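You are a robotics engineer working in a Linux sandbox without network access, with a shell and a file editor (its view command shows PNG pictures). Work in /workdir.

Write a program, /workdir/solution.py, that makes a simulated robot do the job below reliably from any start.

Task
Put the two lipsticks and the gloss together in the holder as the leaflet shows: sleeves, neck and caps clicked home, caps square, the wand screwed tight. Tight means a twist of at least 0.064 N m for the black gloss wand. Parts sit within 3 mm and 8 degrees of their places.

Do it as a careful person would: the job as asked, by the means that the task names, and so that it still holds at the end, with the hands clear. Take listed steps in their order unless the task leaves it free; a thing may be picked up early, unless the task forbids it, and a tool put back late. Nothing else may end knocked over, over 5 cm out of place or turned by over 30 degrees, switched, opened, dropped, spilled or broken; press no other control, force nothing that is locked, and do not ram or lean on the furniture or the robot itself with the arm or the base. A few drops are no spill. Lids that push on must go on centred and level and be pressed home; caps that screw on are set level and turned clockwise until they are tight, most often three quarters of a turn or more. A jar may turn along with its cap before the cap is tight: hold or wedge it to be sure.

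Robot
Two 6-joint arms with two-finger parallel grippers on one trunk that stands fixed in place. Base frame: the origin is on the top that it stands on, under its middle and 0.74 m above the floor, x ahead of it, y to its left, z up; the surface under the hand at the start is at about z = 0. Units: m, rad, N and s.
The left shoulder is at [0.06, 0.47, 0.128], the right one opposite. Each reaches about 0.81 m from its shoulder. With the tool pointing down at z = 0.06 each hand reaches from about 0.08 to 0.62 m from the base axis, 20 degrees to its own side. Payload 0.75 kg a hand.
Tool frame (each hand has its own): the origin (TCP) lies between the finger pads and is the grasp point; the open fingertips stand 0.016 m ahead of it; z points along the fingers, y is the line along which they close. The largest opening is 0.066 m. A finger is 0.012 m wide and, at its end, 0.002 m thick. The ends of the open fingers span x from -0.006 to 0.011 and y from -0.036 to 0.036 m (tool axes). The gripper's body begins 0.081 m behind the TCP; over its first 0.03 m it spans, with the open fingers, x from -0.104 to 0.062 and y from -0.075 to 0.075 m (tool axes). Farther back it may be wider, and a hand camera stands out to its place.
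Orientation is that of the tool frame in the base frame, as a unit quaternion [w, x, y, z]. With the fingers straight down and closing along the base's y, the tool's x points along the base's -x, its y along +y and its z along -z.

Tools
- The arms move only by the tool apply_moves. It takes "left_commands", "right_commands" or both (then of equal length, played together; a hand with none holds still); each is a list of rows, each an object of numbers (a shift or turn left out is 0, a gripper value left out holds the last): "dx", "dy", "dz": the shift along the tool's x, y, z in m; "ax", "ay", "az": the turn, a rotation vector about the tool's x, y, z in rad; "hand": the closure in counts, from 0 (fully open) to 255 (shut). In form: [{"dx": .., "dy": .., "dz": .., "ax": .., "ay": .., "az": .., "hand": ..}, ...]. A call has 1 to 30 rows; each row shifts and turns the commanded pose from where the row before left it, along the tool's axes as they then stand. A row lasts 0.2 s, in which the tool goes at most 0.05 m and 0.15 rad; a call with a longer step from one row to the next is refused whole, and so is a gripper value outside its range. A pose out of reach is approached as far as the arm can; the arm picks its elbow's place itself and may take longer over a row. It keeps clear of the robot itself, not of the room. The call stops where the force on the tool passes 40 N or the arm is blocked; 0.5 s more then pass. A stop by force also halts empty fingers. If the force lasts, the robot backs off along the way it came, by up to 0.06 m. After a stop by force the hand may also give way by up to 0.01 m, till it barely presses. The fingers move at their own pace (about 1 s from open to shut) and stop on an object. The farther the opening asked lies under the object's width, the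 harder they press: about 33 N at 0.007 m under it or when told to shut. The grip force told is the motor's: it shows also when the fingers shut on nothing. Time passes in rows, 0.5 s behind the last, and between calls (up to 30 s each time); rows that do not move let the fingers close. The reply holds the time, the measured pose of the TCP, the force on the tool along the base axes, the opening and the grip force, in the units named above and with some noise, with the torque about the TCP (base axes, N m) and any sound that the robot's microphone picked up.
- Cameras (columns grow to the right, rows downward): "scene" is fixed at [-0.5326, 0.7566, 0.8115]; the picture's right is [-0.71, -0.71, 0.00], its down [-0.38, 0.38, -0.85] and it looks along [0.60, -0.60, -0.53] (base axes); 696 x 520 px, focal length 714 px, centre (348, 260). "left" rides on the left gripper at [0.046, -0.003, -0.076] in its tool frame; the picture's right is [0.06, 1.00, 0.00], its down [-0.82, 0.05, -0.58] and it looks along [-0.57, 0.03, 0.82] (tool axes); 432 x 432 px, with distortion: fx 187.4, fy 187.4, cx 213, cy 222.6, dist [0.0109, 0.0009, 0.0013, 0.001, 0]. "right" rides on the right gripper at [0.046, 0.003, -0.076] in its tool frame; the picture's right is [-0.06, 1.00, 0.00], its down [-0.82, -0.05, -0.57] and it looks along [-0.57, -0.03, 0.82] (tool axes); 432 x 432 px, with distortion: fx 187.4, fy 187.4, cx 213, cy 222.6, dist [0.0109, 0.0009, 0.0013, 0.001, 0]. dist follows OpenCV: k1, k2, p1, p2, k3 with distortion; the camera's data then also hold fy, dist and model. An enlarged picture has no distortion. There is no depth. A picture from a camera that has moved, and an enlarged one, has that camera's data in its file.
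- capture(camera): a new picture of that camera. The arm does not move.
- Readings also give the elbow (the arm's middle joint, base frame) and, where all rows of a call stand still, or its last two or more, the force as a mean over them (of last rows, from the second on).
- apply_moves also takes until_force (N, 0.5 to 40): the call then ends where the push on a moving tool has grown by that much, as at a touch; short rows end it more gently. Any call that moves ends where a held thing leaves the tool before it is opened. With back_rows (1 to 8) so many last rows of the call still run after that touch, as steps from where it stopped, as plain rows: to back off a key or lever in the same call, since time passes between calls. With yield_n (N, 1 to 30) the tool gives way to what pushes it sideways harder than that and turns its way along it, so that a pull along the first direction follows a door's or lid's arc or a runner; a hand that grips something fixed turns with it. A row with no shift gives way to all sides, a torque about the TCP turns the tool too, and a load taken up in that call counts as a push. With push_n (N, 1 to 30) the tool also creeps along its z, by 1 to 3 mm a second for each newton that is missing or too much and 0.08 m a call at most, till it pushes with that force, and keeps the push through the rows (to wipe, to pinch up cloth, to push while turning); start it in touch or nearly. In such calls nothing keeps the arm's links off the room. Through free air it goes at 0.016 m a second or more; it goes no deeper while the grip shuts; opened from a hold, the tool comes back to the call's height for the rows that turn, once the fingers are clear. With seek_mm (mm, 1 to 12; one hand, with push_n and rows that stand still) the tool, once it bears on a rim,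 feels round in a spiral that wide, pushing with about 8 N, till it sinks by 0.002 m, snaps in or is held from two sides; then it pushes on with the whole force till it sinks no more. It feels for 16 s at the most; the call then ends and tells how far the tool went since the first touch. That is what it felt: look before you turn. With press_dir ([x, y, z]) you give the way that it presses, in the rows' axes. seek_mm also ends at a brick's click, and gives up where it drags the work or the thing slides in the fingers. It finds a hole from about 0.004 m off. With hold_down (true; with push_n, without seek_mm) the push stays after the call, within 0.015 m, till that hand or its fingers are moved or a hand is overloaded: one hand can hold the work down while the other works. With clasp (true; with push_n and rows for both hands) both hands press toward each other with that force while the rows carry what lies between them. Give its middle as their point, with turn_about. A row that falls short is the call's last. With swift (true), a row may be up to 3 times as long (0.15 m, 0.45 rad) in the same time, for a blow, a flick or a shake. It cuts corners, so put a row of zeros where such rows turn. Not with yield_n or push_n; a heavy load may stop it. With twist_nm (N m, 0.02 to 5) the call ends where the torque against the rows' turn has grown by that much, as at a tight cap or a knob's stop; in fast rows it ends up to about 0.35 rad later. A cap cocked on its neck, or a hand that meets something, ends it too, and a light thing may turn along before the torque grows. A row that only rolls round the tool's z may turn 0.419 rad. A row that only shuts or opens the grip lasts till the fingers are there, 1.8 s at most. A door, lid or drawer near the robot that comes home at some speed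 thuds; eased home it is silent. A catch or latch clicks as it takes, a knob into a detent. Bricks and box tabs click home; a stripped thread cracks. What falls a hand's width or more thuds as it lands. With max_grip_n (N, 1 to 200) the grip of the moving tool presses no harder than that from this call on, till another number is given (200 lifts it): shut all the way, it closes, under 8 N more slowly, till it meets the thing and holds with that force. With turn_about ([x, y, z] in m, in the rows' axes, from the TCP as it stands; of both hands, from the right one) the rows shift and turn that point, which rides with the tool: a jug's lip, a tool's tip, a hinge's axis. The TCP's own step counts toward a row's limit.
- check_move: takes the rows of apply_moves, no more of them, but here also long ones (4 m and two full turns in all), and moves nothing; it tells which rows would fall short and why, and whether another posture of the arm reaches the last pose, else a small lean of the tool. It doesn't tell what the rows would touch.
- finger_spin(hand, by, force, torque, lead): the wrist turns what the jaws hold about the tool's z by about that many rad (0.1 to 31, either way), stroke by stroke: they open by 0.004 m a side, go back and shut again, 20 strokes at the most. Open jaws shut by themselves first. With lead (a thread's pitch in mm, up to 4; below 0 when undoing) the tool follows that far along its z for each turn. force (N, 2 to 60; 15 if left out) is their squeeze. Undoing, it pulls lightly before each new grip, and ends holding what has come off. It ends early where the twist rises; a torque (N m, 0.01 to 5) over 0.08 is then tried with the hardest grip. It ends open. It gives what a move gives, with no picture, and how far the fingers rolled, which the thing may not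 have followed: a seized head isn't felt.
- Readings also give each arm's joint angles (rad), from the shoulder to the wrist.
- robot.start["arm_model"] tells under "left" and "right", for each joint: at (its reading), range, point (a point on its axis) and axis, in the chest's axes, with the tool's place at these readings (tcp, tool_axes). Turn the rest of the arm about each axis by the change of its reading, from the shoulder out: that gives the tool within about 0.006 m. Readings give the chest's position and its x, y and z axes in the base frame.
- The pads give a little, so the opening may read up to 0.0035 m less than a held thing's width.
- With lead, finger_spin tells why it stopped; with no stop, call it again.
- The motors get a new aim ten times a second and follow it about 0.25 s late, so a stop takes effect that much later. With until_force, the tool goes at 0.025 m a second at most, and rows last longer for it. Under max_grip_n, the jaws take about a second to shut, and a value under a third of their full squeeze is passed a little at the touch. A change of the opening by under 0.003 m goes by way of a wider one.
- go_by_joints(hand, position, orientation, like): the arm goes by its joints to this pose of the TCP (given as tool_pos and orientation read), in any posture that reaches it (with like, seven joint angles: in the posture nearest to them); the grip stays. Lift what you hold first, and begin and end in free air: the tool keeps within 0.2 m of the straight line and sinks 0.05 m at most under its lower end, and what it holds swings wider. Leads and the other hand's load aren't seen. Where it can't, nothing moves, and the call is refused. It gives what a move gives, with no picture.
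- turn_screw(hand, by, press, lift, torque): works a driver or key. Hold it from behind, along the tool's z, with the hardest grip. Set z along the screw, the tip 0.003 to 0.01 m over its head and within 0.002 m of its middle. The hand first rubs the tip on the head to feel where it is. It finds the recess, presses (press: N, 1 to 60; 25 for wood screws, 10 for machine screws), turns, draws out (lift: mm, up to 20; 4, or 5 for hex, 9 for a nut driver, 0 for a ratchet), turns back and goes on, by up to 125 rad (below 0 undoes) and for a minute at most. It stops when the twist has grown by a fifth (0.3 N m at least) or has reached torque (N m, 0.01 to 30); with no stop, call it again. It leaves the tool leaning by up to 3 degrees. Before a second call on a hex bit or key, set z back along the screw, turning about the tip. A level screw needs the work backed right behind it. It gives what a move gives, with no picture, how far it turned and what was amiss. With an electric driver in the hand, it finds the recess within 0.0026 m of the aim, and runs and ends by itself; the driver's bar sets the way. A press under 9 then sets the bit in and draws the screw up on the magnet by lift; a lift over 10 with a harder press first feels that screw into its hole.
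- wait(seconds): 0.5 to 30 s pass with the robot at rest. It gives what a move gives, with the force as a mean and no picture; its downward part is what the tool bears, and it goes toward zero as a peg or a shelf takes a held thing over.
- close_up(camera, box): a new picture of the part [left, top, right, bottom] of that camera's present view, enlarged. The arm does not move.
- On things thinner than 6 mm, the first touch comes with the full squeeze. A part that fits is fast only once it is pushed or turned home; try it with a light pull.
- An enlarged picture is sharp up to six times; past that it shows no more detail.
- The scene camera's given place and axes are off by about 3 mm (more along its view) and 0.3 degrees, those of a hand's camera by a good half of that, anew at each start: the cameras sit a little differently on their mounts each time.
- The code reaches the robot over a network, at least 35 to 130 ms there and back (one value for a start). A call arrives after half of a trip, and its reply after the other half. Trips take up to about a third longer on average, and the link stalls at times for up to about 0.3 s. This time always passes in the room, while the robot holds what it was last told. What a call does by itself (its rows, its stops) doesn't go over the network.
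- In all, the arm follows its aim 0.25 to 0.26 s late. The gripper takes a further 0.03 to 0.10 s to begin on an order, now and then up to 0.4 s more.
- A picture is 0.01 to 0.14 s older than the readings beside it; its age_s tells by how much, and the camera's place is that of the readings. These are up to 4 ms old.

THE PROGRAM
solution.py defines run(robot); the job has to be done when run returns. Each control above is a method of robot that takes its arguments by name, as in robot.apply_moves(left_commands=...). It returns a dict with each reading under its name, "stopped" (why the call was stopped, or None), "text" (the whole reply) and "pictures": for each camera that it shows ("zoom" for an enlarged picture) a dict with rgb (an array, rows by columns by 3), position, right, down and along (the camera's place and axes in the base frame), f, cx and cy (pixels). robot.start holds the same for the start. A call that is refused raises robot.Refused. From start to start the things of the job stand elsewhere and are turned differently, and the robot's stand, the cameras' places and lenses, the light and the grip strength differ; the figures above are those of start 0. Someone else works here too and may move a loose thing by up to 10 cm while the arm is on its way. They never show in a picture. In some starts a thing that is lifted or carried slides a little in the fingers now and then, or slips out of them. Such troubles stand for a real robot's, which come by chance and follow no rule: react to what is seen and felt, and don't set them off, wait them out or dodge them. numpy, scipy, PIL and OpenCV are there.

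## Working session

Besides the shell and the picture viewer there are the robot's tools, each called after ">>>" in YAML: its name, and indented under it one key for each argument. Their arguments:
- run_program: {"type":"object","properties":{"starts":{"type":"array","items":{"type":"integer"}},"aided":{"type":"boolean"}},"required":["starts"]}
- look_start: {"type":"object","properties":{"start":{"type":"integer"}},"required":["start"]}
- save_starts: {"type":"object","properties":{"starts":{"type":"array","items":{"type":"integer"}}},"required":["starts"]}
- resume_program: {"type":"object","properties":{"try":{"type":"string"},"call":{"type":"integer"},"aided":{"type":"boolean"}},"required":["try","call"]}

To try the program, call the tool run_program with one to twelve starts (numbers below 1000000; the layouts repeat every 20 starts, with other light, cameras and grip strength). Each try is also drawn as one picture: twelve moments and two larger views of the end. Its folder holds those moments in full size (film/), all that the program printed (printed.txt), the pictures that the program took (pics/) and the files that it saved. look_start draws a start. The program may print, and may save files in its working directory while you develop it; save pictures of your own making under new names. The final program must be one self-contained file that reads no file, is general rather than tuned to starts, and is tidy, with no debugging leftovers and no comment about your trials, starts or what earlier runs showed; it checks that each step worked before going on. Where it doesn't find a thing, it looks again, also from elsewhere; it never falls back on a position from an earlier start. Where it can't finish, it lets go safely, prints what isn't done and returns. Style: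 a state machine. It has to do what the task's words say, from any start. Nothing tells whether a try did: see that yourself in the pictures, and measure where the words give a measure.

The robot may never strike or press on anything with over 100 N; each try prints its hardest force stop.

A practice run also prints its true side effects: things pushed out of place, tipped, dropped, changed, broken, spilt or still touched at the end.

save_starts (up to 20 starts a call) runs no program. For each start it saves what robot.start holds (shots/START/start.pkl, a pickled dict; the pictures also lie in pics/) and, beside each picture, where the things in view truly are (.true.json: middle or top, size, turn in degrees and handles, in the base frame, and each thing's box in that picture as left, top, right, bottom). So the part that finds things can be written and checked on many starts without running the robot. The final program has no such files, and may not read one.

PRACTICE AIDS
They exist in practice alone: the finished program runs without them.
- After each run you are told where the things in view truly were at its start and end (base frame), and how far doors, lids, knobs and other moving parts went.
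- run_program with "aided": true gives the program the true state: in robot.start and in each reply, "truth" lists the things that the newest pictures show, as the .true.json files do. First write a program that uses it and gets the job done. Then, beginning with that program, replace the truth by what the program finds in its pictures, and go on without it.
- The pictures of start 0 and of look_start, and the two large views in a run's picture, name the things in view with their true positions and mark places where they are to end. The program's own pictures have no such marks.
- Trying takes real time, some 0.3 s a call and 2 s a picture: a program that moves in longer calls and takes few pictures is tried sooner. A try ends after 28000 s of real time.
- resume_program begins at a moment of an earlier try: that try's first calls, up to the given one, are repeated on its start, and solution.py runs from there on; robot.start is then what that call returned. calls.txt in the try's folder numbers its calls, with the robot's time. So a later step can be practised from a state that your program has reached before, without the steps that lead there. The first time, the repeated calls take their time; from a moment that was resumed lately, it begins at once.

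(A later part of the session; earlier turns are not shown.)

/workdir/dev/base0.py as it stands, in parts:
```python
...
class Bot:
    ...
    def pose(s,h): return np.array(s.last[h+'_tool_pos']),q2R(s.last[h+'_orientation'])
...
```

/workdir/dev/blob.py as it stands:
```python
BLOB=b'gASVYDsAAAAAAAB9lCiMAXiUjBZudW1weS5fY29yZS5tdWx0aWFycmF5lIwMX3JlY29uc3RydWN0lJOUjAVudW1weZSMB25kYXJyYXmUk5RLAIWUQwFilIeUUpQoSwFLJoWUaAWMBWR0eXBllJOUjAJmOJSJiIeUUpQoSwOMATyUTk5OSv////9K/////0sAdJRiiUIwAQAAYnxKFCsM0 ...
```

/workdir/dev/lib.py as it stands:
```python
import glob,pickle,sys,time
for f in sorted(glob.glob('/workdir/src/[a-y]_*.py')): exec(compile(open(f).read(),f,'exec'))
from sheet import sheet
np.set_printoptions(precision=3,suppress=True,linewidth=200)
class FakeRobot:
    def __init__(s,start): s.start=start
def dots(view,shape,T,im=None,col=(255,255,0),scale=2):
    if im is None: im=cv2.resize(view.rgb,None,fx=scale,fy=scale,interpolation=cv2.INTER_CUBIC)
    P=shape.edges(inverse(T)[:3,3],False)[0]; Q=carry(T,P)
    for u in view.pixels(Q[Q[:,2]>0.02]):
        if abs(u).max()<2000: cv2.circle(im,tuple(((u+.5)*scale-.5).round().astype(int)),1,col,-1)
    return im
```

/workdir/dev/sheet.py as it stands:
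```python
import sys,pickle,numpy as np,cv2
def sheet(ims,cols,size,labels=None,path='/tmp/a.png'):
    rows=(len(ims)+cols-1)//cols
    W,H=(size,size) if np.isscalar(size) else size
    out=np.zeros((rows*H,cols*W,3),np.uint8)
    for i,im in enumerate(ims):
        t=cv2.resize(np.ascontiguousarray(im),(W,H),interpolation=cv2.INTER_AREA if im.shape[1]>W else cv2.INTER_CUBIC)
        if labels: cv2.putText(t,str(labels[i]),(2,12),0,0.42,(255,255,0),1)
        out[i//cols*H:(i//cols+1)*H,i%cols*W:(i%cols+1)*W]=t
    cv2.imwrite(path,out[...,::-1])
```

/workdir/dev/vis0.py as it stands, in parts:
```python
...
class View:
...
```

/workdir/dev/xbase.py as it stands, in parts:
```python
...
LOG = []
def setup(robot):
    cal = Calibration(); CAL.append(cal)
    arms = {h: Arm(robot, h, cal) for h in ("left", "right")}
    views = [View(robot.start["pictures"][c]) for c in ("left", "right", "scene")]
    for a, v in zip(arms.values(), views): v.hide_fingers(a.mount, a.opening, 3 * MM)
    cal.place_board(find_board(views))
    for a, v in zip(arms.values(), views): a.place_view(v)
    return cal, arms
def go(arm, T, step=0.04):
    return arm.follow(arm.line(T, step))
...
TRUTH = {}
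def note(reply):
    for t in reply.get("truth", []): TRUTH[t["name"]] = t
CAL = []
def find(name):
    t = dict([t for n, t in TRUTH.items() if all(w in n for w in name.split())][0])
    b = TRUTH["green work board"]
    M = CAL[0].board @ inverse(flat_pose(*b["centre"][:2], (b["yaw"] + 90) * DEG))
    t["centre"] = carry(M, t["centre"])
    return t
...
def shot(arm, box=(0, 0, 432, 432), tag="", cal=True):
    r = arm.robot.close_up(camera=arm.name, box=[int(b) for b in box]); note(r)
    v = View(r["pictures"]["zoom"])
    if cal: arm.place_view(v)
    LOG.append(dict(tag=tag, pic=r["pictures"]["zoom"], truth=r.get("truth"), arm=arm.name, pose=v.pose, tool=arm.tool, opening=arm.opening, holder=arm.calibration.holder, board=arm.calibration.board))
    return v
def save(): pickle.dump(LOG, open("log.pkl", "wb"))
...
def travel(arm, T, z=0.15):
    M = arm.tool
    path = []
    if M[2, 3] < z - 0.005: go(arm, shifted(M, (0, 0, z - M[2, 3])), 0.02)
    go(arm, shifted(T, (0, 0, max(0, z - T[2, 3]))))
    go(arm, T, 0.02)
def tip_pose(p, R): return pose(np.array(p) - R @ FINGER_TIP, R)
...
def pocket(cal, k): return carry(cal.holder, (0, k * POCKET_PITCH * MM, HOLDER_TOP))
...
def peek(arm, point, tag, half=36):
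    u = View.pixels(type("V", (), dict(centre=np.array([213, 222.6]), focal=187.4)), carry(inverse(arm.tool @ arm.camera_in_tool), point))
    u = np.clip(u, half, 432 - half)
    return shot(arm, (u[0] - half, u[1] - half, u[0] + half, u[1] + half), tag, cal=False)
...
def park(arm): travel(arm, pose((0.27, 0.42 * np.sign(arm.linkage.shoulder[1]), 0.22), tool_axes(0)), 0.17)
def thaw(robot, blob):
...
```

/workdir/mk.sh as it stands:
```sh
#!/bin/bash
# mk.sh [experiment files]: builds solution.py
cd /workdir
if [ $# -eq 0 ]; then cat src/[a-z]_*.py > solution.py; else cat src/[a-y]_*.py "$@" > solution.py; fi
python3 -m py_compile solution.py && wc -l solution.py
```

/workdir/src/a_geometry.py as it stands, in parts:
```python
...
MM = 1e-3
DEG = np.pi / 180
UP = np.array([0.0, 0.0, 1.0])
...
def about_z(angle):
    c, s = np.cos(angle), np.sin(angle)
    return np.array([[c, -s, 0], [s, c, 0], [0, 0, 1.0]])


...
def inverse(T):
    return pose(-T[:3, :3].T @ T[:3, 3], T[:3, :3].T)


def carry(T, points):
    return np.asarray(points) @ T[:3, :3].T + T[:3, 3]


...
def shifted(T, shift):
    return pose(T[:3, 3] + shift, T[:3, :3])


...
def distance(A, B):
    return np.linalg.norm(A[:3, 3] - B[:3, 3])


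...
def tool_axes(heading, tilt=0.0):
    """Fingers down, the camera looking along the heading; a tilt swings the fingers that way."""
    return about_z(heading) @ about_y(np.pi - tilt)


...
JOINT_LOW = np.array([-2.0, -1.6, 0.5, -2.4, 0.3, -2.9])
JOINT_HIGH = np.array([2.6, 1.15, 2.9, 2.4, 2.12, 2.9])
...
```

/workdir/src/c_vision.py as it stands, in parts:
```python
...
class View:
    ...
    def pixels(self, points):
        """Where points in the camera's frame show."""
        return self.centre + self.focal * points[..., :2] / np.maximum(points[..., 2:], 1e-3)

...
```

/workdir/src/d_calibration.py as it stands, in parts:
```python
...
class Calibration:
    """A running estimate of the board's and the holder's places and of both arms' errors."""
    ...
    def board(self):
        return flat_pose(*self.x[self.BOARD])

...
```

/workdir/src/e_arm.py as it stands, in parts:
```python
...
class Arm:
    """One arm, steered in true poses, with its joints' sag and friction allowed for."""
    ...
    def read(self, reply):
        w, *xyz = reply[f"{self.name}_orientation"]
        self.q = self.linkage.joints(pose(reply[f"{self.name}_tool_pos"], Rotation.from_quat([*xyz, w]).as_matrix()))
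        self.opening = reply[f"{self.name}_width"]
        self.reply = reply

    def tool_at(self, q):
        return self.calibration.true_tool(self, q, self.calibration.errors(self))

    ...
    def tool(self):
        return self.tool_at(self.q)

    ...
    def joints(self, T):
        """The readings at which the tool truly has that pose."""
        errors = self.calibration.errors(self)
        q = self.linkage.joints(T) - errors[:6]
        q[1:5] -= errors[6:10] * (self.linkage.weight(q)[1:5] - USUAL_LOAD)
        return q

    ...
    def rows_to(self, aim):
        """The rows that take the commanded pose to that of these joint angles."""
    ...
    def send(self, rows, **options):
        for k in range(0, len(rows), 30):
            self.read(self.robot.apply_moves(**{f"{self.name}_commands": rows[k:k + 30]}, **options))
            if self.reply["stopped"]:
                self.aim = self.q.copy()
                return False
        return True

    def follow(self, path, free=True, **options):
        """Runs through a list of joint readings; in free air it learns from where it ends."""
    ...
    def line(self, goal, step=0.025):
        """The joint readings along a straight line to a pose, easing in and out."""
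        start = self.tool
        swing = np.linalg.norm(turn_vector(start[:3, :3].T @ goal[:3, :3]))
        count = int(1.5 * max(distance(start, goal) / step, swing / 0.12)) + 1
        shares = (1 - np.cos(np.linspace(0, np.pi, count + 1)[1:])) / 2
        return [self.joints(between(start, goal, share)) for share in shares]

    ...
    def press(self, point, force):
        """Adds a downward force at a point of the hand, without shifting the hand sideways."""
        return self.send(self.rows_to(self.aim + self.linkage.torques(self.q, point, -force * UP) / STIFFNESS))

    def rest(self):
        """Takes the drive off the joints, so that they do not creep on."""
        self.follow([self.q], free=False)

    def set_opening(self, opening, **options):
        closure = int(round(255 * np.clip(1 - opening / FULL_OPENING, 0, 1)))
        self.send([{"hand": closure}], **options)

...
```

>>> resume_program:
  try: "011_start9"
  call: 115
  aided: true

```text
start 9: the program ran to its end; ended at 333 s after 153 calls; force stops 0; side effects: gloss wand is still touched; picture: runs/015_start9/film.png
truly, at the start (base frame, m): garnet lipstick case middle [0.188, 0.07, 0.02], turned -36.0 degrees; garnet lipstick bullet middle [0.444, 0.023, 0.018], turned 106.0 degrees; petal lipstick case middle [0.383, -0.012, 0.02], turned -32.0 degrees; petal lipstick bullet middle [0.381, -0.084, 0.026], turned 132.0 degrees; coral gloss tube middle [0.365, -0.273, 0.041], turned 158.0 degrees; gold twist sleeve middle [0.416, 0.268, 0.024], turned 42.0 degrees; garnet lipstick cap middle [0.396, 0.107, 0.034], turned -46.0 degrees; silver twist sleeve middle [0.407, 0.048, 0.032], turned -87.0 degrees; petal lipstick cap middle [0.191, 0.121, 0.034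], turned 122.0 degrees; white wiper neck middle [0.436, -0.017, 0.011], turned -164.0 degrees; black gloss wand middle [0.38, -0.225, 0.06], turned 90.0 degrees; steel lipstick holder middle [0.29, -0.01, 0.019], turned -90.0 degrees; green work board middle [0.3, -0.01, 0.035], turned -90.0 degrees; lip set leaflet middle [0.565, -0.01, 0.133], turned -90.0 degrees; white wash cloth middle [0.255, -0.442, 0.019]
truly, at the end (base frame, m): garnet lipstick case middle [0.188, 0.07, 0.02], turned -36.0 degrees; garnet lipstick bullet middle [0.444, 0.023, 0.018], turned 106.0 degrees; petal lipstick case middle [0.383, -0.012, 0.02], turned -32.0 degrees; petal lipstick bullet middle [0.381, -0.084, 0.026], turned 132.0 degrees; coral gloss tube middle [0.289, -0.068, 0.051], turned 178.0 degrees; gold twist sleeve middle [0.416, 0.268, 0.024], turned 42.0 degrees; garnet lipstick cap middle [0.396, 0.107, 0.034], turned -46.0 degrees; silver twist sleeve middle [0.407, 0.048, 0.032], turned -87.0 degrees; petal lipstick cap middle [0.191, 0.121, 0.034], turned 122.0 degrees; white wiper neck middle [0.289, -0.068, 0.087], turned 68.0 degrees; black gloss wand middle [0.289, -0.068, 0.078], turned -42.0 degrees; steel lipstick holder middle [0.29, -0.01, 0.019], turned -90.0 degrees; green work board middle [0.3, -0.01, 0.035], turned -90.0 degrees; lip set leaflet middle [0.565, -0.01, 0.133], turned -90.0 degrees; white wash cloth middle [0.255, -0.442, 0.019]
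9.5 lag 0.86 Tz 0.05 Fz -1.0 z 121.4 w 0.2 g 14.1  
   wand -24.0 [0.035, 0.125] neck 85.0 tube -180.0
shut q6 -129.9 lag -0.10 Tz 0.03 Fz 1.4 z 121.6 w 18.4 g 6.9  
roll q6 129.5 lag 0.50 Tz 0.11 Fz 0.3 z 121.1 w 17.8 g 6.1  
   wand -172.0 [0.034, 0.123] neck -62.0 tube 178.0
shut q6 -130.0 lag 0.02 Tz -0.04 Fz 0.5 z 121.3 w 18.3 g 7.5  
roll q6 129.7 lag 0.34 Tz 0.0 Fz -0.2 z 121.3 w 18.0 g 6.8  
   wand 32.0 [0.034, 0.123] neck 142.0 tube 178.0
shut q6 -129.8 lag -0.16 Tz 0.0 Fz 0.0 z 121.6 w 18.2 g 7.4  
roll q6 -110.6 lag 0.57 Tz 0.14 Fz 3.3 z 121.6 w 18.2 g 7.1  
   wand 22.0 [0.034, 0.123] neck 132.0 tube 178.0
more q6 -106.3 lag 0.33 Tz 0.02 Fz 0.1 z 121.5 w 18.2 g 7.3  
more q6 -102.3 lag 0.31 Tz 0.03 Fz 0.0 z 121.5 w 18.2 g 7.9  
more q6 -98.6 lag 0.61 Tz 0.1 Fz 3.4 z 121.3 w 18.2 g 7.1  
   wand 11.0 [0.034, 0.123] neck 121.0 tube 178.0
shut q6 -19.9 lag -0.10 Tz -0.01 Fz -1.3 z 121.7 w 17.9 g 12.2  
roll q6 -19.2 lag 0.18 Tz 0.04 Fz 0.6 z 121.7 w 17.9 g 12.0  
roll q6 -18.3 lag 0.29 Tz 0.07 Fz 1.2 z 121.8 w 17.9 g 12.6  
roll q6 -17.3 lag 0.32 Tz 0.05 Fz -0.3 z 121.8 w 17.9 g 12.3  
roll q6 -16.1 lag 0.08 Tz 0.05 Fz 1.2 z 121.9 w 17.9 g 12.5  
roll q6 -11.5 lag 0.52 Tz 0.1 Fz 2.9 z 121.9 w 17.9 g 11.9  
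roll q6 -6.4 lag 0.35 Tz 0.06 Fz 0.1 z 121.9 w 17.9 g 12.4  
roll q6 -1.1 lag 0.14 Tz 0.06 Fz 0.0 z 121.9 w 17.9 g 12.4  
   wand -7.0 [0.035, 0.123] neck 103.0 tube 178.0
shut q6 -19.8 lag -0.18 Tz -0.02 Fz 0.0 z 121.8 w 17.8 g 17.8  
roll q6 -19.1 lag 0.09 Tz 0.04 Fz -0.2 z 121.8 w 17.8 g 17.0  
roll q6 -18.5 lag 0.47 Tz 0.04 Fz 0.6 z 121.8 w 17.8 g 17.5  
roll q6 -17.3 lag 0.25 Tz 0.03 Fz 0.8 z 121.8 w 17.8 g 18.0  
roll q6 -16.3 lag 0.31 Tz 0.04 Fz 0.0 z 121.8 w 17.8 g 17.5  
roll q6 -11.2 lag 0.21 Tz 0.11 Fz 4.5 z 121.8 w 17.8 g 17.3  
roll q6 -6.1 lag 0.10 Tz 0.07 Fz 3.1 z 121.8 w 17.8 g 17.8  
roll q6 -1.6 lag 0.60 Tz 0.05 Fz 4.5 z 121.7 w 17.8 g 17.7  
   wand -24.0 [0.034, 0.122] neck 85.0 tube 178.0
shut q6 -19.9 lag -0.14 Tz 0.0 Fz 1.6 z 121.7 w 17.0 g 25.5  
roll q6 -19.1 lag 0.13 Tz 0.04 Fz 0.3 z 121.8 w 17.0 g 26.1  
roll q6 -18.5 lag 0.49 Tz 0.06 Fz 0.1 z 121.8 w 17.0 g 25.5  
roll q6 -17.3 lag 0.28 Tz 0.03 Fz -0.2 z 121.9 w 17.0 g 26.2  
roll q6 -16.1 lag 0.15 Tz 0.07 Fz 0.3 z 121.9 w 17.0 g 26.2  
roll q6 -11.1 lag 0.08 Tz 0.08 Fz 2.3 z 121.9 w 17.0 g 25.9  
roll q6 -6.3 lag 0.26 Tz 0.06 Fz 0.7 z 121.9 w 17.0 g 25.8  
roll q6 -1.5 lag 0.53 Tz 0.05 Fz 0.9 z 121.8 w 17.0 g 26.4  
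   wand -42.0 [0.034, 0.123] neck 68.0 tube 178.0
```

```bash
cd /workdir; cut -c1-200 runs/015*/printed.txt | head -24
```

```text
shut q6 -130.0 lag 0.01 Tz 0.01 Fz 6.1 z 123.8 w 17.9 g 7.2  
roll q6 129.7 lag 0.30 Tz 0.0 Fz 0.0 z 122.5 w 18.0 g 7.1  
   wand -173.0 [0.037, 0.125] neck -154.0 tube 178.0
shut q6 -129.9 lag -0.09 Tz -0.03 Fz 0.5 z 121.3 w 18.0 g 7.0  
roll q6 129.7 lag 0.28 Tz 0.04 Fz 0.3 z 121.1 w 18.0 g 7.3  
   wand -72.0 [0.036, 0.125] neck -154.0 tube 178.0
shut q6 -129.9 lag -0.10 Tz 0.01 Fz -0.2 z 121.4 w 17.9 g 6.6  
roll q6 69.4 lag 0.62 Tz 0.11 Fz -0.5 z 120.5 w 17.9 g 6.2  
   wand 96.0 [0.034, 0.123] neck -161.0 tube 178.0
roll q6 109.7 lag 0.33 Tz 0.11 Fz 2.1 z 120.4 w 18.3 g 7.0  
   wand 62.0 [0.034, 0.123] neck 171.0 tube 178.0
roll q6 129.9 lag 0.06 Tz 0.06 Fz 0.5 z 120.4 w 18.4 g 7.4  
   wand 48.0 [0.034, 0.123] neck 157.0 tube 178.0
shut q6 -129.5 lag -0.45 Tz 0.04 Fz 0.5 z 120.7 w 17.8 g 6.9  
roll q6 109.5 lag 0.86 Tz 0.05 Fz -1.0 z 121.4 w 0.2 g 14.1  
   wand -24.0 [0.035, 0.125] neck 85.0 tube -180.0
shut q6 -129.9 lag -0.10 Tz 0.03 Fz 1.4 z 121.6 w 18.4 g 6.9  
roll q6 129.5 lag 0.50 Tz 0.11 Fz 0.3 z 121.1 w 17.8 g 6.1  
   wand -172.0 [0.034, 0.123] neck -62.0 tube 178.0
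shut q6 -130.0 lag 0.02 Tz -0.04 Fz 0.5 z 121.3 w 18.3 g 7.5  
roll q6 129.7 lag 0.34 Tz 0.0 Fz -0.2 z 121.3 w 18.0 g 6.8  
   wand 32.0 [0.034, 0.123] neck 142.0 tube 178.0
shut q6 -129.8 lag -0.16 Tz 0.0 Fz 0.0 z 121.6 w 18.2 g 7.4  
roll q6 -110.6 lag 0.57 Tz 0.14 Fz 3.3 z 121.6 w 18.2 g 7.1  
```

```bash
cd /workdir; sed -n '114,172p' runs/015*/calls.txt | tr '\n' ';'
```

```text
114 127.7 s apply_moves;115 127.4 s apply_moves;116 128.5 s wait;117 129.3 s apply_moves;118 130.8 s apply_moves;119 136.2 s apply_moves;120 137.6 s apply_moves;121 138.8 s apply_moves;122 140.0 s apply_moves;123 141.3 s apply_moves;124 142.5 s apply_moves;125 143.7 s apply_moves;126 144.9 s apply_moves;127 146.2 s apply_moves;128 147.4 s apply_moves;129 148.6 s apply_moves;130 149.8 s apply_moves;131 151.2 s apply_moves;132 152.4 s apply_moves;133 153.6 s apply_moves;134 153.7 s close_up;135 154.8 s apply_moves;136 161.4 s apply_moves;137 162.6 s apply_moves;138 164.1 s apply_moves;139 165.3 s apply_moves;140 166.5 s apply_moves;141 167.7 s apply_moves;142 169.0 s apply_moves;143 170.2 s apply_moves;144 171.4 s apply_moves;145 172.6 s apply_moves;146 173.9 s apply_moves;147 175.2 s apply_moves;148 176.5 s apply_moves;149 177.9 s apply_moves;150 179.2 s apply_moves;151 180.4 s apply_moves;152 180.5 s close_up;153 182.0 s apply_moves;154 188.6 s apply_moves;155 189.8 s apply_moves;156 191.3 s apply_moves;157 192.5 s apply_moves;158 193.7 s apply_moves;159 194.9 s apply_moves;160 196.2 s apply_moves;161 197.4 s apply_moves;162 198.6 s apply_moves;163 199.8 s apply_moves;164 201.2 s apply_moves;165 202.4 s apply_moves;166 203.6 s apply_moves;167 203.7 s close_up;168 204.9 s apply_moves;169 206.2 s apply_moves;170 206.3 s close_up;171 207.5 s apply_moves;172 207.6 s close_up;
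```

```bash
cd /workdir; cat > dev/ex9.py <<'E'
def run(robot):
    cal, arms, G = thaw(robot, BLOB); R = arms["right"]; R.aim = R.q.copy()
    def state(tag):
        r = R.reply
        print(tag, "q6 %.1f" % (R.q[5] / DEG), "Tz", r["right_ft_torque"][2], "Fz", r["right_ft_force"][2], "z %.1f" % (R.tool[2, 3] / MM), "w %.1f" % (R.opening / MM), [l for l in r["text"].split("\n") if "heard" in l] or "", (r["stopped"] or "")[:110], end=" ")
    def roll(a):
        R.send(R.rows_to(R.aim + [0, 0, 0, 0, 0, a * DEG]))
    def truth():
        shot(R, (113, 70, 313, 270), "spin", cal=False); t = find("gloss wand"); print("   wand", t["yaw"], "diff", (t["yaw"] - find("wiper neck")["yaw"]) % 360, "tube", find("coral tube")["yaw"])
    for push in (0, 10, 20):
        R.set_opening(0.028); roll(-120 - R.aim[5] / DEG); R.set_opening(0, max_grip_n=200); state("shut"); truth()
        if push: R.press(R.tool[:3, 3], push + 3); state("pressed"); truth()
        for tw in ((0.03, 0.03) if not push else ()) + (0.045, 0.064, 0.08, 0.1, 0.15):
            rows = sum((R.rows_to(R.aim + [0, 0, 0, 0, 0, 2 * DEG]) for _ in range(12)), [])
            R.send(rows, twist_nm=tw); state("twist %.3f" % tw); truth()
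        if push: R.rest()
E
./mk.sh dev/xbase.py dev/blob.py dev/ex9.py
```

```text
734 solution.py
```

>>> resume_program:
  try: "015_start9"
  call: 163
  aided: true

```text
start 9: the program ran to its end; ended at 291 s after 53 calls; force stops 0; side effects: gloss wand is still touched; picture: runs/016_start9/film.png
truly, at the start (base frame, m): garnet lipstick case middle [0.188, 0.07, 0.02], turned -36.0 degrees; garnet lipstick bullet middle [0.444, 0.023, 0.018], turned 106.0 degrees; petal lipstick case middle [0.383, -0.012, 0.02], turned -32.0 degrees; petal lipstick bullet middle [0.381, -0.084, 0.026], turned 132.0 degrees; coral gloss tube middle [0.365, -0.273, 0.041], turned 158.0 degrees; gold twist sleeve middle [0.416, 0.268, 0.024], turned 42.0 degrees; garnet lipstick cap middle [0.396, 0.107, 0.034], turned -46.0 degrees; silver twist sleeve middle [0.407, 0.048, 0.032], turned -87.0 degrees; petal lipstick cap middle [0.191, 0.121, 0.034], turned 122.0 degrees; white wiper neck middle [0.436, -0.017, 0.011], turned -164.0 degrees; black gloss wand middle [0.38, -0.225, 0.06], turned 90.0 degrees; steel lipstick holder middle [0.29, -0.01, 0.019], turned -90.0 degrees; green work board middle [0.3, -0.01, 0.035], turned -90.0 degrees; lip set leaflet middle [0.565, -0.01, 0.133], turned -90.0 degrees; white wash cloth middle [0.255, -0.442, 0.019]
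truly, at the end (base frame, m): garnet lipstick case middle [0.188, 0.07, 0.02], turned -36.0 degrees; garnet lipstick bullet middle [0.444, 0.023, 0.018], turned 106.0 degrees; petal lipstick case middle [0.383, -0.012, 0.02], turned -32.0 degrees; petal lipstick bullet middle [0.381, -0.084, 0.026], turned 132.0 degrees; coral gloss tube middle [0.289, -0.068, 0.052], turned 178.0 degrees; gold twist sleeve middle [0.416, 0.268, 0.024], turned 42.0 degrees; garnet lipstick cap middle [0.396, 0.107, 0.034], turned -46.0 degrees; silver twist sleeve middle [0.407, 0.048, 0.032], turned -87.0 degrees; petal lipstick cap middle [0.191, 0.121, 0.034], turned 122.0 degrees; white wiper neck middle [0.289, -0.069, 0.088], turned -150.0 degrees; black gloss wand middle [0.289, -0.069, 0.079], turned 108.0 degrees; steel lipstick holder middle [0.29, -0.01, 0.019], turned -90.0 degrees; green work board middle [0.3, -0.01, 0.035], turned -90.0 degrees; lip set leaflet middle [0.565, -0.01, 0.133], turned -90.0 degrees; white wash cloth middle [0.255, -0.442, 0.019]
shut q6 -120.0 Tz -0.01 Fz 0.2 z 120.8 w 17.4      wand 151.0 diff 304.0 tube 179.0
twist 0.030 q6 -96.0 Tz 0.01 Fz 0.6 z 120.9 w 17.4      wand 128.0 diff 282.0 tube 178.0
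twist 0.030 q6 -72.3 Tz 0.06 Fz 0.1 z 121.0 w 17.4      wand 104.0 diff 263.0 tube 178.0
twist 0.045 q6 -48.4 Tz 0.06 Fz 0.7 z 121.0 w 17.4      wand 80.0 diff 259.0 tube 178.0
twist 0.064 q6 -24.1 Tz 0.03 Fz 0.7 z 120.9 w 17.4      wand 56.0 diff 259.0 tube 178.0
twist 0.080 q6 -0.1 Tz 0.11 Fz 2.8 z 120.4 w 17.4      wand 32.0 diff 258.0 tube 178.0
twist 0.100 q6 23.4 Tz 0.06 Fz 2.8 z 120.7 w 17.4      wand 9.0 diff 258.0 tube 178.0
twist 0.150 q6 47.3 Tz 0.1 Fz 2.0 z 120.6 w 17.4      wand -15.0 diff 258.0 tube 178.0
shut q6 -119.7 Tz 0.0 Fz 4.1 z 120.6 w 17.4      wand -14.0 diff 258.0 tube 179.0
pressed q6 -119.7 Tz 0.01 Fz 16.9 z 119.8 w 17.4      wand -14.0 diff 258.0 tube 179.0
twist 0.045 q6 -96.3 Tz 0.09 Fz 8.5 z 119.9 w 17.4      wand -37.0 diff 258.0 tube 178.0
twist 0.064 q6 -72.3 Tz 0.07 Fz 12.3 z 119.8 w 17.4      wand -61.0 diff 258.0 tube 178.0
twist 0.080 q6 -48.3 Tz 0.07 Fz 15.4 z 119.8 w 17.4      wand -85.0 diff 258.0 tube 178.0
twist 0.100 q6 -23.9 Tz 0.09 Fz 13.5 z 120.1 w 17.4      wand -110.0 diff 257.0 tube 178.0
twist 0.150 q6 -0.3 Tz 0.13 Fz 15.2 z 120.1 w 17.4      wand -133.0 diff 258.0 tube 178.0
shut q6 -119.7 Tz -0.01 Fz -0.3 z 124.2 w 17.4      wand -132.0 diff 258.0 tube 179.0
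pressed q6 -119.7 Tz 0.04 Fz 18.2 z 123.2 w 17.4      wand -132.0 diff 258.0 tube 179.0
twist 0.045 q6 -96.7 Tz 0.07 Fz 13.0 z 123.2 w 17.4      wand -155.0 diff 258.0 tube 178.0
twist 0.064 q6 -72.5 Tz 0.09 Fz 19.0 z 123.1 w 17.4      wand -180.0 diff 257.0 tube 178.0
twist 0.080 q6 -48.6 Tz 0.04 Fz 12.0 z 123.1 w 17.3      wand 156.0 diff 257.0 tube 178.0
twist 0.100 q6 -24.4 Tz 0.04 Fz 15.4 z 123.0 w 17.3      wand 132.0 diff 258.0 tube 178.0
twist 0.150 q6 -0.6 Tz 0.09 Fz 19.2 z 122.9 w 17.3      wand 108.0 diff 257.0 tube 178.0
```

```bash
cd /workdir; cat > dev/ex9.py <<'E'
def run(robot):
    cal, arms, G = thaw(robot, BLOB); R = arms["right"]; R.aim = R.q.copy(); L = arms["left"]
    def state(tag):
        r = R.reply
        print(tag, "q6 %.1f" % (R.q[5] / DEG), "Tz", r["right_ft_torque"][2], "Fz", r["right_ft_force"][2], "z %.1f" % (R.tool[2, 3] / MM), "w %.1f" % (R.opening / MM), [l for l in r["text"].split("\n") if not l.startswith(("left", "right", "time", "chest", "stop"))] or "", (r["stopped"] or "")[:150], end=" ")
    def roll(a):
        R.send(R.rows_to(R.aim + [0, 0, 0, 0, 0, a * DEG]))
    def truth():
        shot(R, (113, 70, 313, 270), "spin", cal=False); t = find("gloss wand"); print("   wand", t["yaw"], "diff", (t["yaw"] - find("wiper neck")["yaw"]) % 360, "tube", find("coral tube")["yaw"])
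    def regrip():
        R.set_opening(0.028); roll(-120 - R.aim[5] / DEG); R.set_opening(0, max_grip_n=200)
    regrip()
    r = robot.finger_spin(hand="right", by=2.5, force=20, torque=0.08, lead=2); R.read(r); R.aim = R.q.copy(); state("finger_spin"); truth()
    for step, tw in ((0.1, 0.03), (0.1, 0.064), (0.2, 0.064), (0.4, 0.064), (0.4, 0.1), (0.4, 0.15)):
        regrip()
        n = int(2.0 / step)
        R.aim[5] += n * step
        R.send([{"az": step}] * n, twist_nm=tw); state("step %.2f twist %.3f" % (step, tw)); truth()
    R.set_opening(0.028); go(R, shifted(R.tool, (0, 0, 0.05)), 0.02); park(R)
    P = pocket(cal, -1) + (0, 0, 0.06)
    R0 = tool_axes(-60 * DEG, 50 * DEG); cam = pose((0, 0, 0), R0) @ L.camera_in_tool
    travel(L, pose(P - 0.17 * (about_z(-60 * DEG) @ np.array([1, 0, -0.1])) - cam[:3, 3], R0), 0.13)
    peek(L, P, "side", 36); peek(L, P, "side", 80)
    save()
E
./mk.sh dev/xbase.py dev/blob.py dev/ex9.py; python3 -c "
import sys; sys.path.insert(0,'dev')
from lib import *
st=pickle.load(open('shots/9/start.pkl','rb')); L=Arm(FakeRobot(st),'left',Calibration())
R0 = tool_axes(-60 * DEG, 50 * DEG); cam = pose((0, 0, 0), R0) @ L.camera_in_tool
print(np.array([.29,-.068,.09]) - 0.17 * (about_z(-60 * DEG) @ np.array([1, 0, -0.1])) - cam[:3, 3], cam[:3,3])"
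```

```text
742 solution.py
[0.251 0.003 0.093] [-0.046  0.076  0.014]
```

>>> resume_program:
  try: "015_start9"
  call: 163
  aided: true

```text
start 9: the program ran to its end; ended at 273 s after 44 calls; force stops 0; side effects: none; picture: runs/017_start9/film.png
truly, at the start (base frame, m): garnet lipstick case middle [0.188, 0.07, 0.02], turned -36.0 degrees; garnet lipstick bullet middle [0.444, 0.023, 0.018], turned 106.0 degrees; petal lipstick case middle [0.383, -0.012, 0.02], turned -32.0 degrees; petal lipstick bullet middle [0.381, -0.084, 0.026], turned 132.0 degrees; coral gloss tube middle [0.365, -0.273, 0.041], turned 158.0 degrees; gold twist sleeve middle [0.416, 0.268, 0.024], turned 42.0 degrees; garnet lipstick cap middle [0.396, 0.107, 0.034], turned -46.0 degrees; silver twist sleeve middle [0.407, 0.048, 0.032], turned -87.0 degrees; petal lipstick cap middle [0.191, 0.121, 0.034], turned 122.0 degrees; white wiper neck middle [0.436, -0.017, 0.011], turned -164.0 degrees; black gloss wand middle [0.38, -0.225, 0.06], turned 90.0 degrees; steel lipstick holder middle [0.29, -0.01, 0.019], turned -90.0 degrees; green work board middle [0.3, -0.01, 0.035], turned -90.0 degrees; lip set leaflet middle [0.565, -0.01, 0.133], turned -90.0 degrees; white wash cloth middle [0.255, -0.442, 0.019]
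truly, at the end (base frame, m): garnet lipstick case middle [0.188, 0.07, 0.02], turned -36.0 degrees; garnet lipstick bullet middle [0.444, 0.023, 0.018], turned 106.0 degrees; petal lipstick case middle [0.383, -0.012, 0.02], turned -32.0 degrees; petal lipstick bullet middle [0.381, -0.084, 0.026], turned 132.0 degrees; coral gloss tube middle [0.29, -0.068, 0.051], turned 179.0 degrees; gold twist sleeve middle [0.416, 0.268, 0.024], turned 42.0 degrees; garnet lipstick cap middle [0.396, 0.107, 0.034], turned -46.0 degrees; silver twist sleeve middle [0.407, 0.048, 0.032], turned -87.0 degrees; petal lipstick cap middle [0.191, 0.121, 0.034], turned 122.0 degrees; white wiper neck middle [0.29, -0.068, 0.087], turned -121.0 degrees; black gloss wand middle [0.29, -0.068, 0.078], turned 132.0 degrees; steel lipstick holder middle [0.29, -0.01, 0.019], turned -90.0 degrees; green work board middle [0.3, -0.01, 0.035], turned -90.0 degrees; white wash cloth middle [0.255, -0.442, 0.019]; lip set leaflet middle [0.565, -0.01, 0.133], turned -90.0 degrees; lilac tray middle [0.39, -0.705, 0.018], turned -90.0 degrees
finger_spin q6 -31.0 Tz 0.07 Fz 2.1 z 121.1 w 28.8 ['fingers rolled: 1.134', 'strokes: 2'] the twist at the wrist rose to the torque asked for    wand 87.0 diff 256.0 tube -180.0
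step 0.10 twist 0.030 q6 -112.2 Tz -0.02 Fz 0.0 z 121.3 w 17.5  stopped in row 3 (right hand): the torque grew by the amount asked; the commanded pose is now the measured one    wand 80.0 diff 254.0 tube -180.0
step 0.10 twist 0.064 q6 -77.7 Tz -0.01 Fz 0.7 z 121.6 w 17.4  stopped in row 10 (right hand): the torque grew by the amount asked; the commanded pose is now the measured one    wand 37.0 diff 249.0 tube -178.0
step 0.20 twist 0.064 q6 -76.2 Tz -0.09 Fz -0.2 z 121.8 w 17.3  stopped in row 6 (right hand): the torque grew by the amount asked; the commanded pose is now the measured one    wand -2.0 diff 245.0 tube -178.0
step 0.40 twist 0.064 q6 -105.3 Tz -0.06 Fz 0.1 z 122.1 w 17.2 ['heard: pop'] stopped in row 3 (right hand): the torque grew by the amount asked; the commanded pose is now the measured one    wand 0.0 diff 253.0 tube -178.0
step 0.40 twist 0.100 q6 -8.1 Tz 0.07 Fz 2.9 z 122.3 w 17.6      wand -114.0 diff 253.0 tube 179.0
step 0.40 twist 0.150 q6 -8.3 Tz 0.03 Fz -0.1 z 121.8 w 17.6      wand 132.0 diff 253.0 tube 179.0
```

```bash
cd /workdir/dev; python3 -c "
from lib import *
L=pickle.load(open(glob.glob('../runs/017*/log.pkl')[0],'rb'))
sheet([np.clip(l['pic']['rgb']*1.5,0,255).astype(np.uint8) for l in L[-2:]],2,600)
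"
```

```text
(no output)
```

View /tmp/a.png

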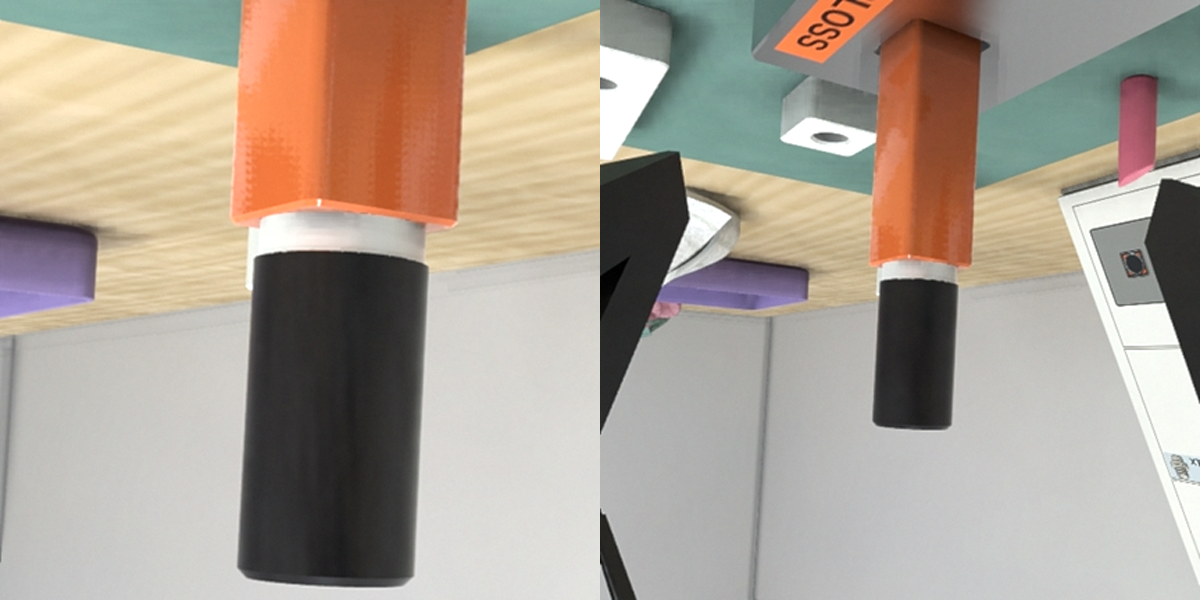

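```bash
cd /workdir/dev; df -h /workdir | tail -1; python3 - <<'E'
from lib import *
import json
im=np.full((900,700,3),255,np.uint8)
def px(p): return (int(350+p[0]*1000),int(450-p[1]*1000))
cv2.rectangle(im,px((-.12,-.27)),px((.12,.27)),(0,150,0)); cv2.rectangle(im,px((-.045,-.092)),px((.025,.092)),(99,99,99))
cv2.circle(im,px((.08,-.215)),14,(0,0,0))
for s in range(20):
    T={}
    for c in('scene','left','right'):
        for t in json.load(open(f'../shots/{s}/pics/000_{c}.true.json'))['things']: T[t['name']]=t
    B=np.array(T['green work board']['centre'])
    l=T['lip set leaflet']; c=np.array(l['centre'])-B; R=about_z((l['yaw']+90)*DEG)
    cv2.line(im,px(c+R@[-.0965,-.21,0]),px(c+R@[-.0965,.21,0]),(200,200,200))
    cv2.circle(im,px(-B),45,(200,200,255)); 
    for y in(.47,-.47): cv2.circle(im,px((.06-B[0],y-B[1])),5,(0,0,255),-1)
    if 'white wash cloth' in T: cv2.polylines(im,[np.array([px(np.array(k)-B) for k in T['white wash cloth']['corners']])],True,(200,220,200))
    n=0
    for k,t in T.items():
        if any(w in k for w in('case','bullet','tube','sleeve','cap','neck')):
            n+=1; cv2.circle(im,px(np.array(t['centre'])-B),4,(255,0,0) if t['tilt']>5 else (0,0,0),-1)
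    print(s,n,[k for k in T if not any(w in k for w in('case','bullet','tube','sleeve','cap','neck','wand','holder','board','leaflet','wash cloth'))],end='; ')
cv2.imwrite('/tmp/a.png',im[...,::-1])
E
```

```text
/dev/vda        252G  1.7G   80G   3% /
0 10 []; 1 10 []; 2 10 []; 3 10 []; 4 10 []; 5 10 []; 6 10 []; 7 10 []; 8 10 []; 9 10 []; 10 10 []; 11 10 []; 12 10 []; 13 10 []; 14 9 []; 15 10 []; 16 9 []; 17 10 []; 18 10 []; 19 10 []; 
```

View /tmp/a.png

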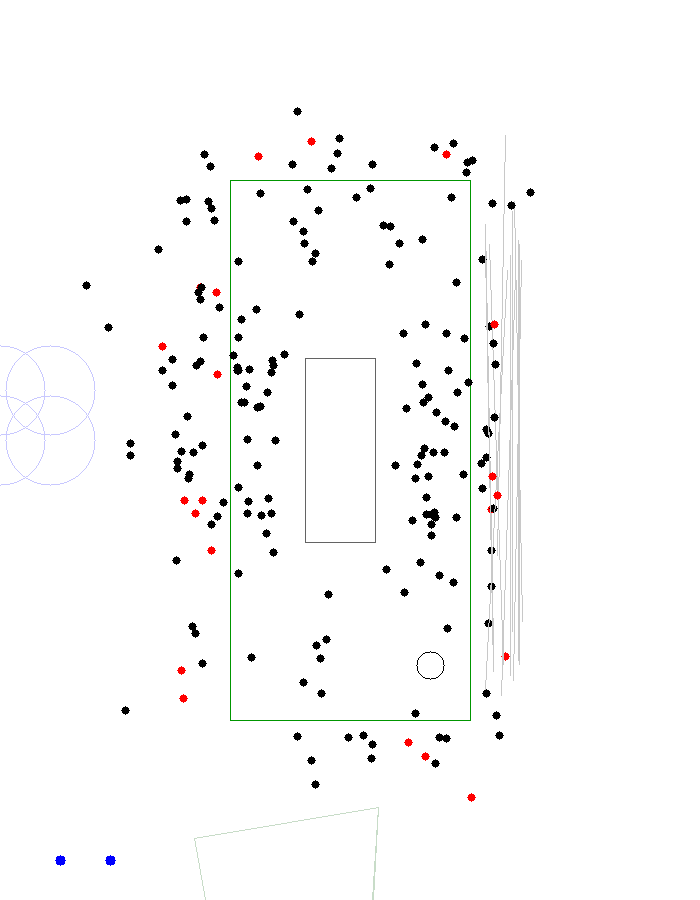

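```bash
cd /workdir; cat > dev/ex10.py <<'E'
def feasible(arm, T):
    q = arm.joints(T)
    ok = (q > JOINT_LOW).all() and (q < JOINT_HIGH).all() and distance(arm.tool_at(q), T) < 0.002
    body = carry(T, [[x, y, z] for x in (-0.104, 0.062) for y in (-0.075, 0.075) for z in (-0.08, -0.13)] + [[0, 0, 0.016]])
    foot = CAL[0].board[0, 3] + 0.13
    return ok and (body[:, 0] < foot + 0.5 * body[:, 2] - 0.005).all() and body[:, 2].min() > 0.118 and np.hypot(*body[:, :2].T).min() > 0.06
def jgo(arm, T):
    q0, q1 = arm.q, arm.joints(T); A = arm.tool
    h0 = q0[5]
    n = int(max(np.abs(q1 - q0).max() / 0.1, distance(A, T) / 0.035)) + 2
    path = []
    for s in (1 - np.cos(np.linspace(0, np.pi, n + 1)[1:])) / 2:
        M = arm.tool_at(q0 + s * (q1 - q0))
        path.append(arm.joints(pose(A[:3, 3] + s * (T[:3, 3] - A[:3, 3]) + UP * 0.03 * np.sin(np.pi * s), M[:3, :3])))
    arm.follow(path)
def zoom_at(arm, point, half, tag):
    u = View.pixels(type("V", (), dict(centre=np.array([213, 222.6]), focal=187.4)), carry(inverse(arm.tool @ arm.camera_in_tool), point))
    u = np.clip(u, half, 432 - half)
    return shot(arm, (u[0] - half, u[1] - half, u[0] + half, u[1] + half), tag, cal=False)
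def run(robot):
    note(robot.start)
    cal, arms = setup(robot); L, R = arms["left"], arms["right"]
    jgo(L, pose((0.27, 0.45, 0.22), tool_axes(0)))
    for arm, s in ((R, -1), (L, 1)):
        for k, (x, y, hd) in enumerate(((-0.08, 0.19, 0), (-0.05, 0.2, -90), (-0.30, 0.19, 0), (-0.05, 0.42, -90))):
            Rm = tool_axes(s * hd * DEG, 20 * DEG)
            T = pose(carry(cal.board, (x, s * y, 0.21)) - Rm @ arm.mount[:3, 3], Rm)
            if not feasible(arm, T): print("infeasible", arm.name, k, arm.joints(T))
            jgo(arm, T)
            shot(arm, tag=f"survey {k} full"); shot(arm, (0, 0, 236, 236), f"survey {k} a", cal=False); shot(arm, (196, 0, 432, 236), f"survey {k} b", cal=False)
        jgo(arm, pose((0.27, 0.45 * s, 0.22), tool_axes(0)))
    r = robot.capture(camera="scene"); note(r); LOG.append(dict(tag="scene", pic=r["pictures"]["scene"], truth=r["truth"]))
    names = [n for n in TRUTH if any(w in n for w in ("case", "bullet", "tube", "sleeve", "cap", "neck", "wand"))]
    for arm, s in ((R, -1), (L, 1)):
        for n in sorted(names, key=lambda n: -s * find(n)["centre"][1]):
            c = find(n)["centre"]
            if c[1] * s <= 0: continue
            out = np.arctan2(*(c - arm.linkage.shoulder)[1::-1]); done = []
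            options = [(out + dh * DEG, t * DEG, 0.122, 0) for t in (0, 10, 20, 30) for dh in (0, 40 * s, -40 * s)]
            sets = [options]
            for side in ((1, -1) if find(n)["tilt"] > 5 else (s,)):
                sets.append([(out + dh * side * DEG, t * DEG, 0.13, b) for dh in (90, 70, 50, 30) for t, b in ((25, 0.09), (15, 0.06), (35, 0.12))])
            for options in sets:
                for hd, t, z, b in options:
                    T = tip_pose(np.r_[c[:2], z] - b * about_z(hd)[:, 0] - 0.03 * np.sin(t) * about_z(hd)[:, 0], tool_axes(hd, t))
                    if feasible(arm, T):
                        jgo(arm, T); zoom_at(arm, c, 60, "close " + n); break
        jgo(arm, pose((0.27, 0.45 * s, 0.22), tool_axes(0)))
    for l in LOG: l["pic"] = dict(l["pic"], rgb=cv2.imencode(".png", l["pic"]["rgb"])[1])
    start = {k: v for k, v in robot.start.items()}
    pickle.dump(dict(log=LOG, start=start, truth=TRUTH, x=cal.x), open("data.pkl", "wb"))
E
./mk.sh dev/xbase.py dev/ex10.py
```

```text
768 solution.py
```

>>> run_program:
  starts: [100,115]
  aided: true

```text
start 100: the program ran to its end; ended at 198 s after 89 calls; force stops 0; side effects: none; picture: runs/018_start100/film.png
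truly, at the start (base frame, m): garnet lipstick case middle [0.395, 0.019, 0.02], turned -33.0 degrees; garnet lipstick bullet middle [0.441, -0.069, 0.006], turned 90.0 degrees; petal lipstick case middle [0.112, 0.07, 0.012], turned 87.0 degrees; petal lipstick bullet middle [0.191, 0.038, 0.026], turned -68.0 degrees; coral gloss tube middle [0.396, -0.298, 0.033], turned -126.0 degrees; gold twist sleeve middle [0.268, 0.229, 0.032], turned 100.0 degrees; garnet lipstick cap middle [0.322, 0.275, 0.026], turned 13.0 degrees; silver twist sleeve middle [0.125, 0.006, 0.024], turned 162.0 degrees; petal lipstick cap middle [0.158, 0.239, 0.026], turned 1.0 degrees; white wiper neck middle [0.218, -0.058, 0.019], turned -131.0 degrees; black gloss wand middle [0.38, -0.225, 0.06], turned 90.0 degrees; steel lipstick holder middle [0.29, -0.01, 0.019], turned -90.0 degrees; green work board middle [0.3, -0.01, 0.035], turned -90.0 degrees; lip set leaflet middle [0.559, 0.019, 0.133], turned -90.0 degrees; white wash cloth middle [0.255, -0.442, 0.019]
truly, at the end (base frame, m): garnet lipstick case middle [0.395, 0.019, 0.02], turned -33.0 degrees; garnet lipstick bullet middle [0.441, -0.069, 0.006], turned 90.0 degrees; petal lipstick case middle [0.112, 0.07, 0.012], turned 87.0 degrees; petal lipstick bullet middle [0.191, 0.038, 0.026], turned -68.0 degrees; coral gloss tube middle [0.396, -0.298, 0.033], turned -126.0 degrees; gold twist sleeve middle [0.268, 0.229, 0.032], turned 100.0 degrees; garnet lipstick cap middle [0.322, 0.275, 0.026], turned 13.0 degrees; silver twist sleeve middle [0.125, 0.006, 0.024], turned 162.0 degrees; white wiper neck middle [0.218, -0.058, 0.019], turned -131.0 degrees; black gloss wand middle [0.38, -0.225, 0.06],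 turned 90.0 degrees; white wash cloth middle [0.255, -0.442, 0.019]; lilac tray middle [0.39, -0.705, 0.018], turned -90.0 degrees; white tray middle [0.075, -0.662, 0.018], turned -90.0 degrees

start 115: the program ran to its end; ended at 225 s after 95 calls; force stops 0; side effects: none; picture: runs/018_start115/film.png
truly, at the start (base frame, m): garnet lipstick case middle [0.447, -0.055, 0.011], turned 66.0 degrees; garnet lipstick bullet middle [0.358, -0.302, 0.006], turned 180.0 degrees; petal lipstick case middle [0.384, 0.293, 0.012], turned -156.0 degrees; petal lipstick bullet middle [0.403, -0.142, 0.026], turned 96.0 degrees; coral gloss tube middle [0.265, -0.344, 0.033], turned 113.0 degrees; gold twist sleeve middle [0.15, 0.079, 0.024], turned -138.0 degrees; garnet lipstick cap middle [0.196, 0.054, 0.034], turned -129.0 degrees; silver twist sleeve middle [0.445, 0.076, 0.024], turned -78.0 degrees; petal lipstick cap middle [0.136, 0.219, 0.026], turned -92.0 degrees; white wiper neck middle [0.421, -0.357, 0.008], turned 129.0 degrees; black gloss wand middle [0.38, -0.225, 0.06], turned 90.0 degrees; steel lipstick holder middle [0.29, -0.01, 0.019], turned -90.0 degrees; green work board middle [0.3, -0.01, 0.035], turned -90.0 degrees; lip set leaflet middle [0.565, -0.01, 0.133], turned -90.0 degrees; white wash cloth middle [0.255, -0.442, 0.019]
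truly, at the end (base frame, m): garnet lipstick case middle [0.447, -0.055, 0.011], turned 66.0 degrees; garnet lipstick bullet middle [0.358, -0.302, 0.006], turned 180.0 degrees; petal lipstick case middle [0.384, 0.293, 0.012], turned -156.0 degrees; petal lipstick bullet middle [0.403, -0.142, 0.026], turned 96.0 degrees; coral gloss tube middle [0.265, -0.344, 0.033], turned 113.0 degrees; gold twist sleeve middle [0.15, 0.079, 0.024], turned -138.0 degrees; garnet lipstick cap middle [0.196, 0.054, 0.034], turned -129.0 degrees; silver twist sleeve middle [0.445, 0.076, 0.024], turned -78.0 degrees; petal lipstick cap middle [0.136, 0.219, 0.026], turned -92.0 degrees; white wiper neck middle [0.421, -0.357, 0.008], turned 129.0 degrees; black gloss wand middle [0.38, -0.225, 0.06], turned 90.0 degrees; white wash cloth middle [0.255, -0.442, 0.019]; lilac tray middle [0.39, -0.705, 0.018], turned -90.0 degrees; white tray middle [0.075, -0.662, 0.018], turned -90.0 degrees
```

```bash
cd /workdir/dev; ls -la ../runs/018_start115/; cat ../runs/018*/printed.txt; python3 -c "
from lib import *
D=pickle.load(open('../runs/018_start115/data.pkl','rb'))
L=[l for l in D['log'] if l['tag'].startswith('survey') and 'full' not in l['tag']]
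sheet([cv2.imdecode(l['pic']['rgb'],1) for l in L],4,390,[l['arm']+l['tag'] for l in L])
L=[l for l in D['log'] if l['tag'].startswith('close')]
sheet([cv2.imdecode(l['pic']['rgb'],1) for l in L],6,260,[l['tag'][6:] for l in L],'/tmp/b.png')
"
```

```text
total 14096
drwxr-xr-x  4 agent agent     4096 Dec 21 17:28 .
drwxr-xr-x 24 agent agent     4096 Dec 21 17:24 ..
-rw-r--r--  1 agent agent     1969 Jan  1  1970 calls.txt
-rw-r--r--  1 agent agent 12993150 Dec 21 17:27 data.pkl
drwxr-xr-x  2 agent agent     4096 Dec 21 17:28 film
-rw-r--r--  1 agent agent  1380224 Jan  1  1970 film.png
drwxr-xr-x  2 agent agent     4096 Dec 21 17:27 pics
-rw-r--r--  1 agent agent        0 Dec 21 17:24 printed.txt
-rw-r--r--  1 agent agent    36093 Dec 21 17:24 solution.py
```

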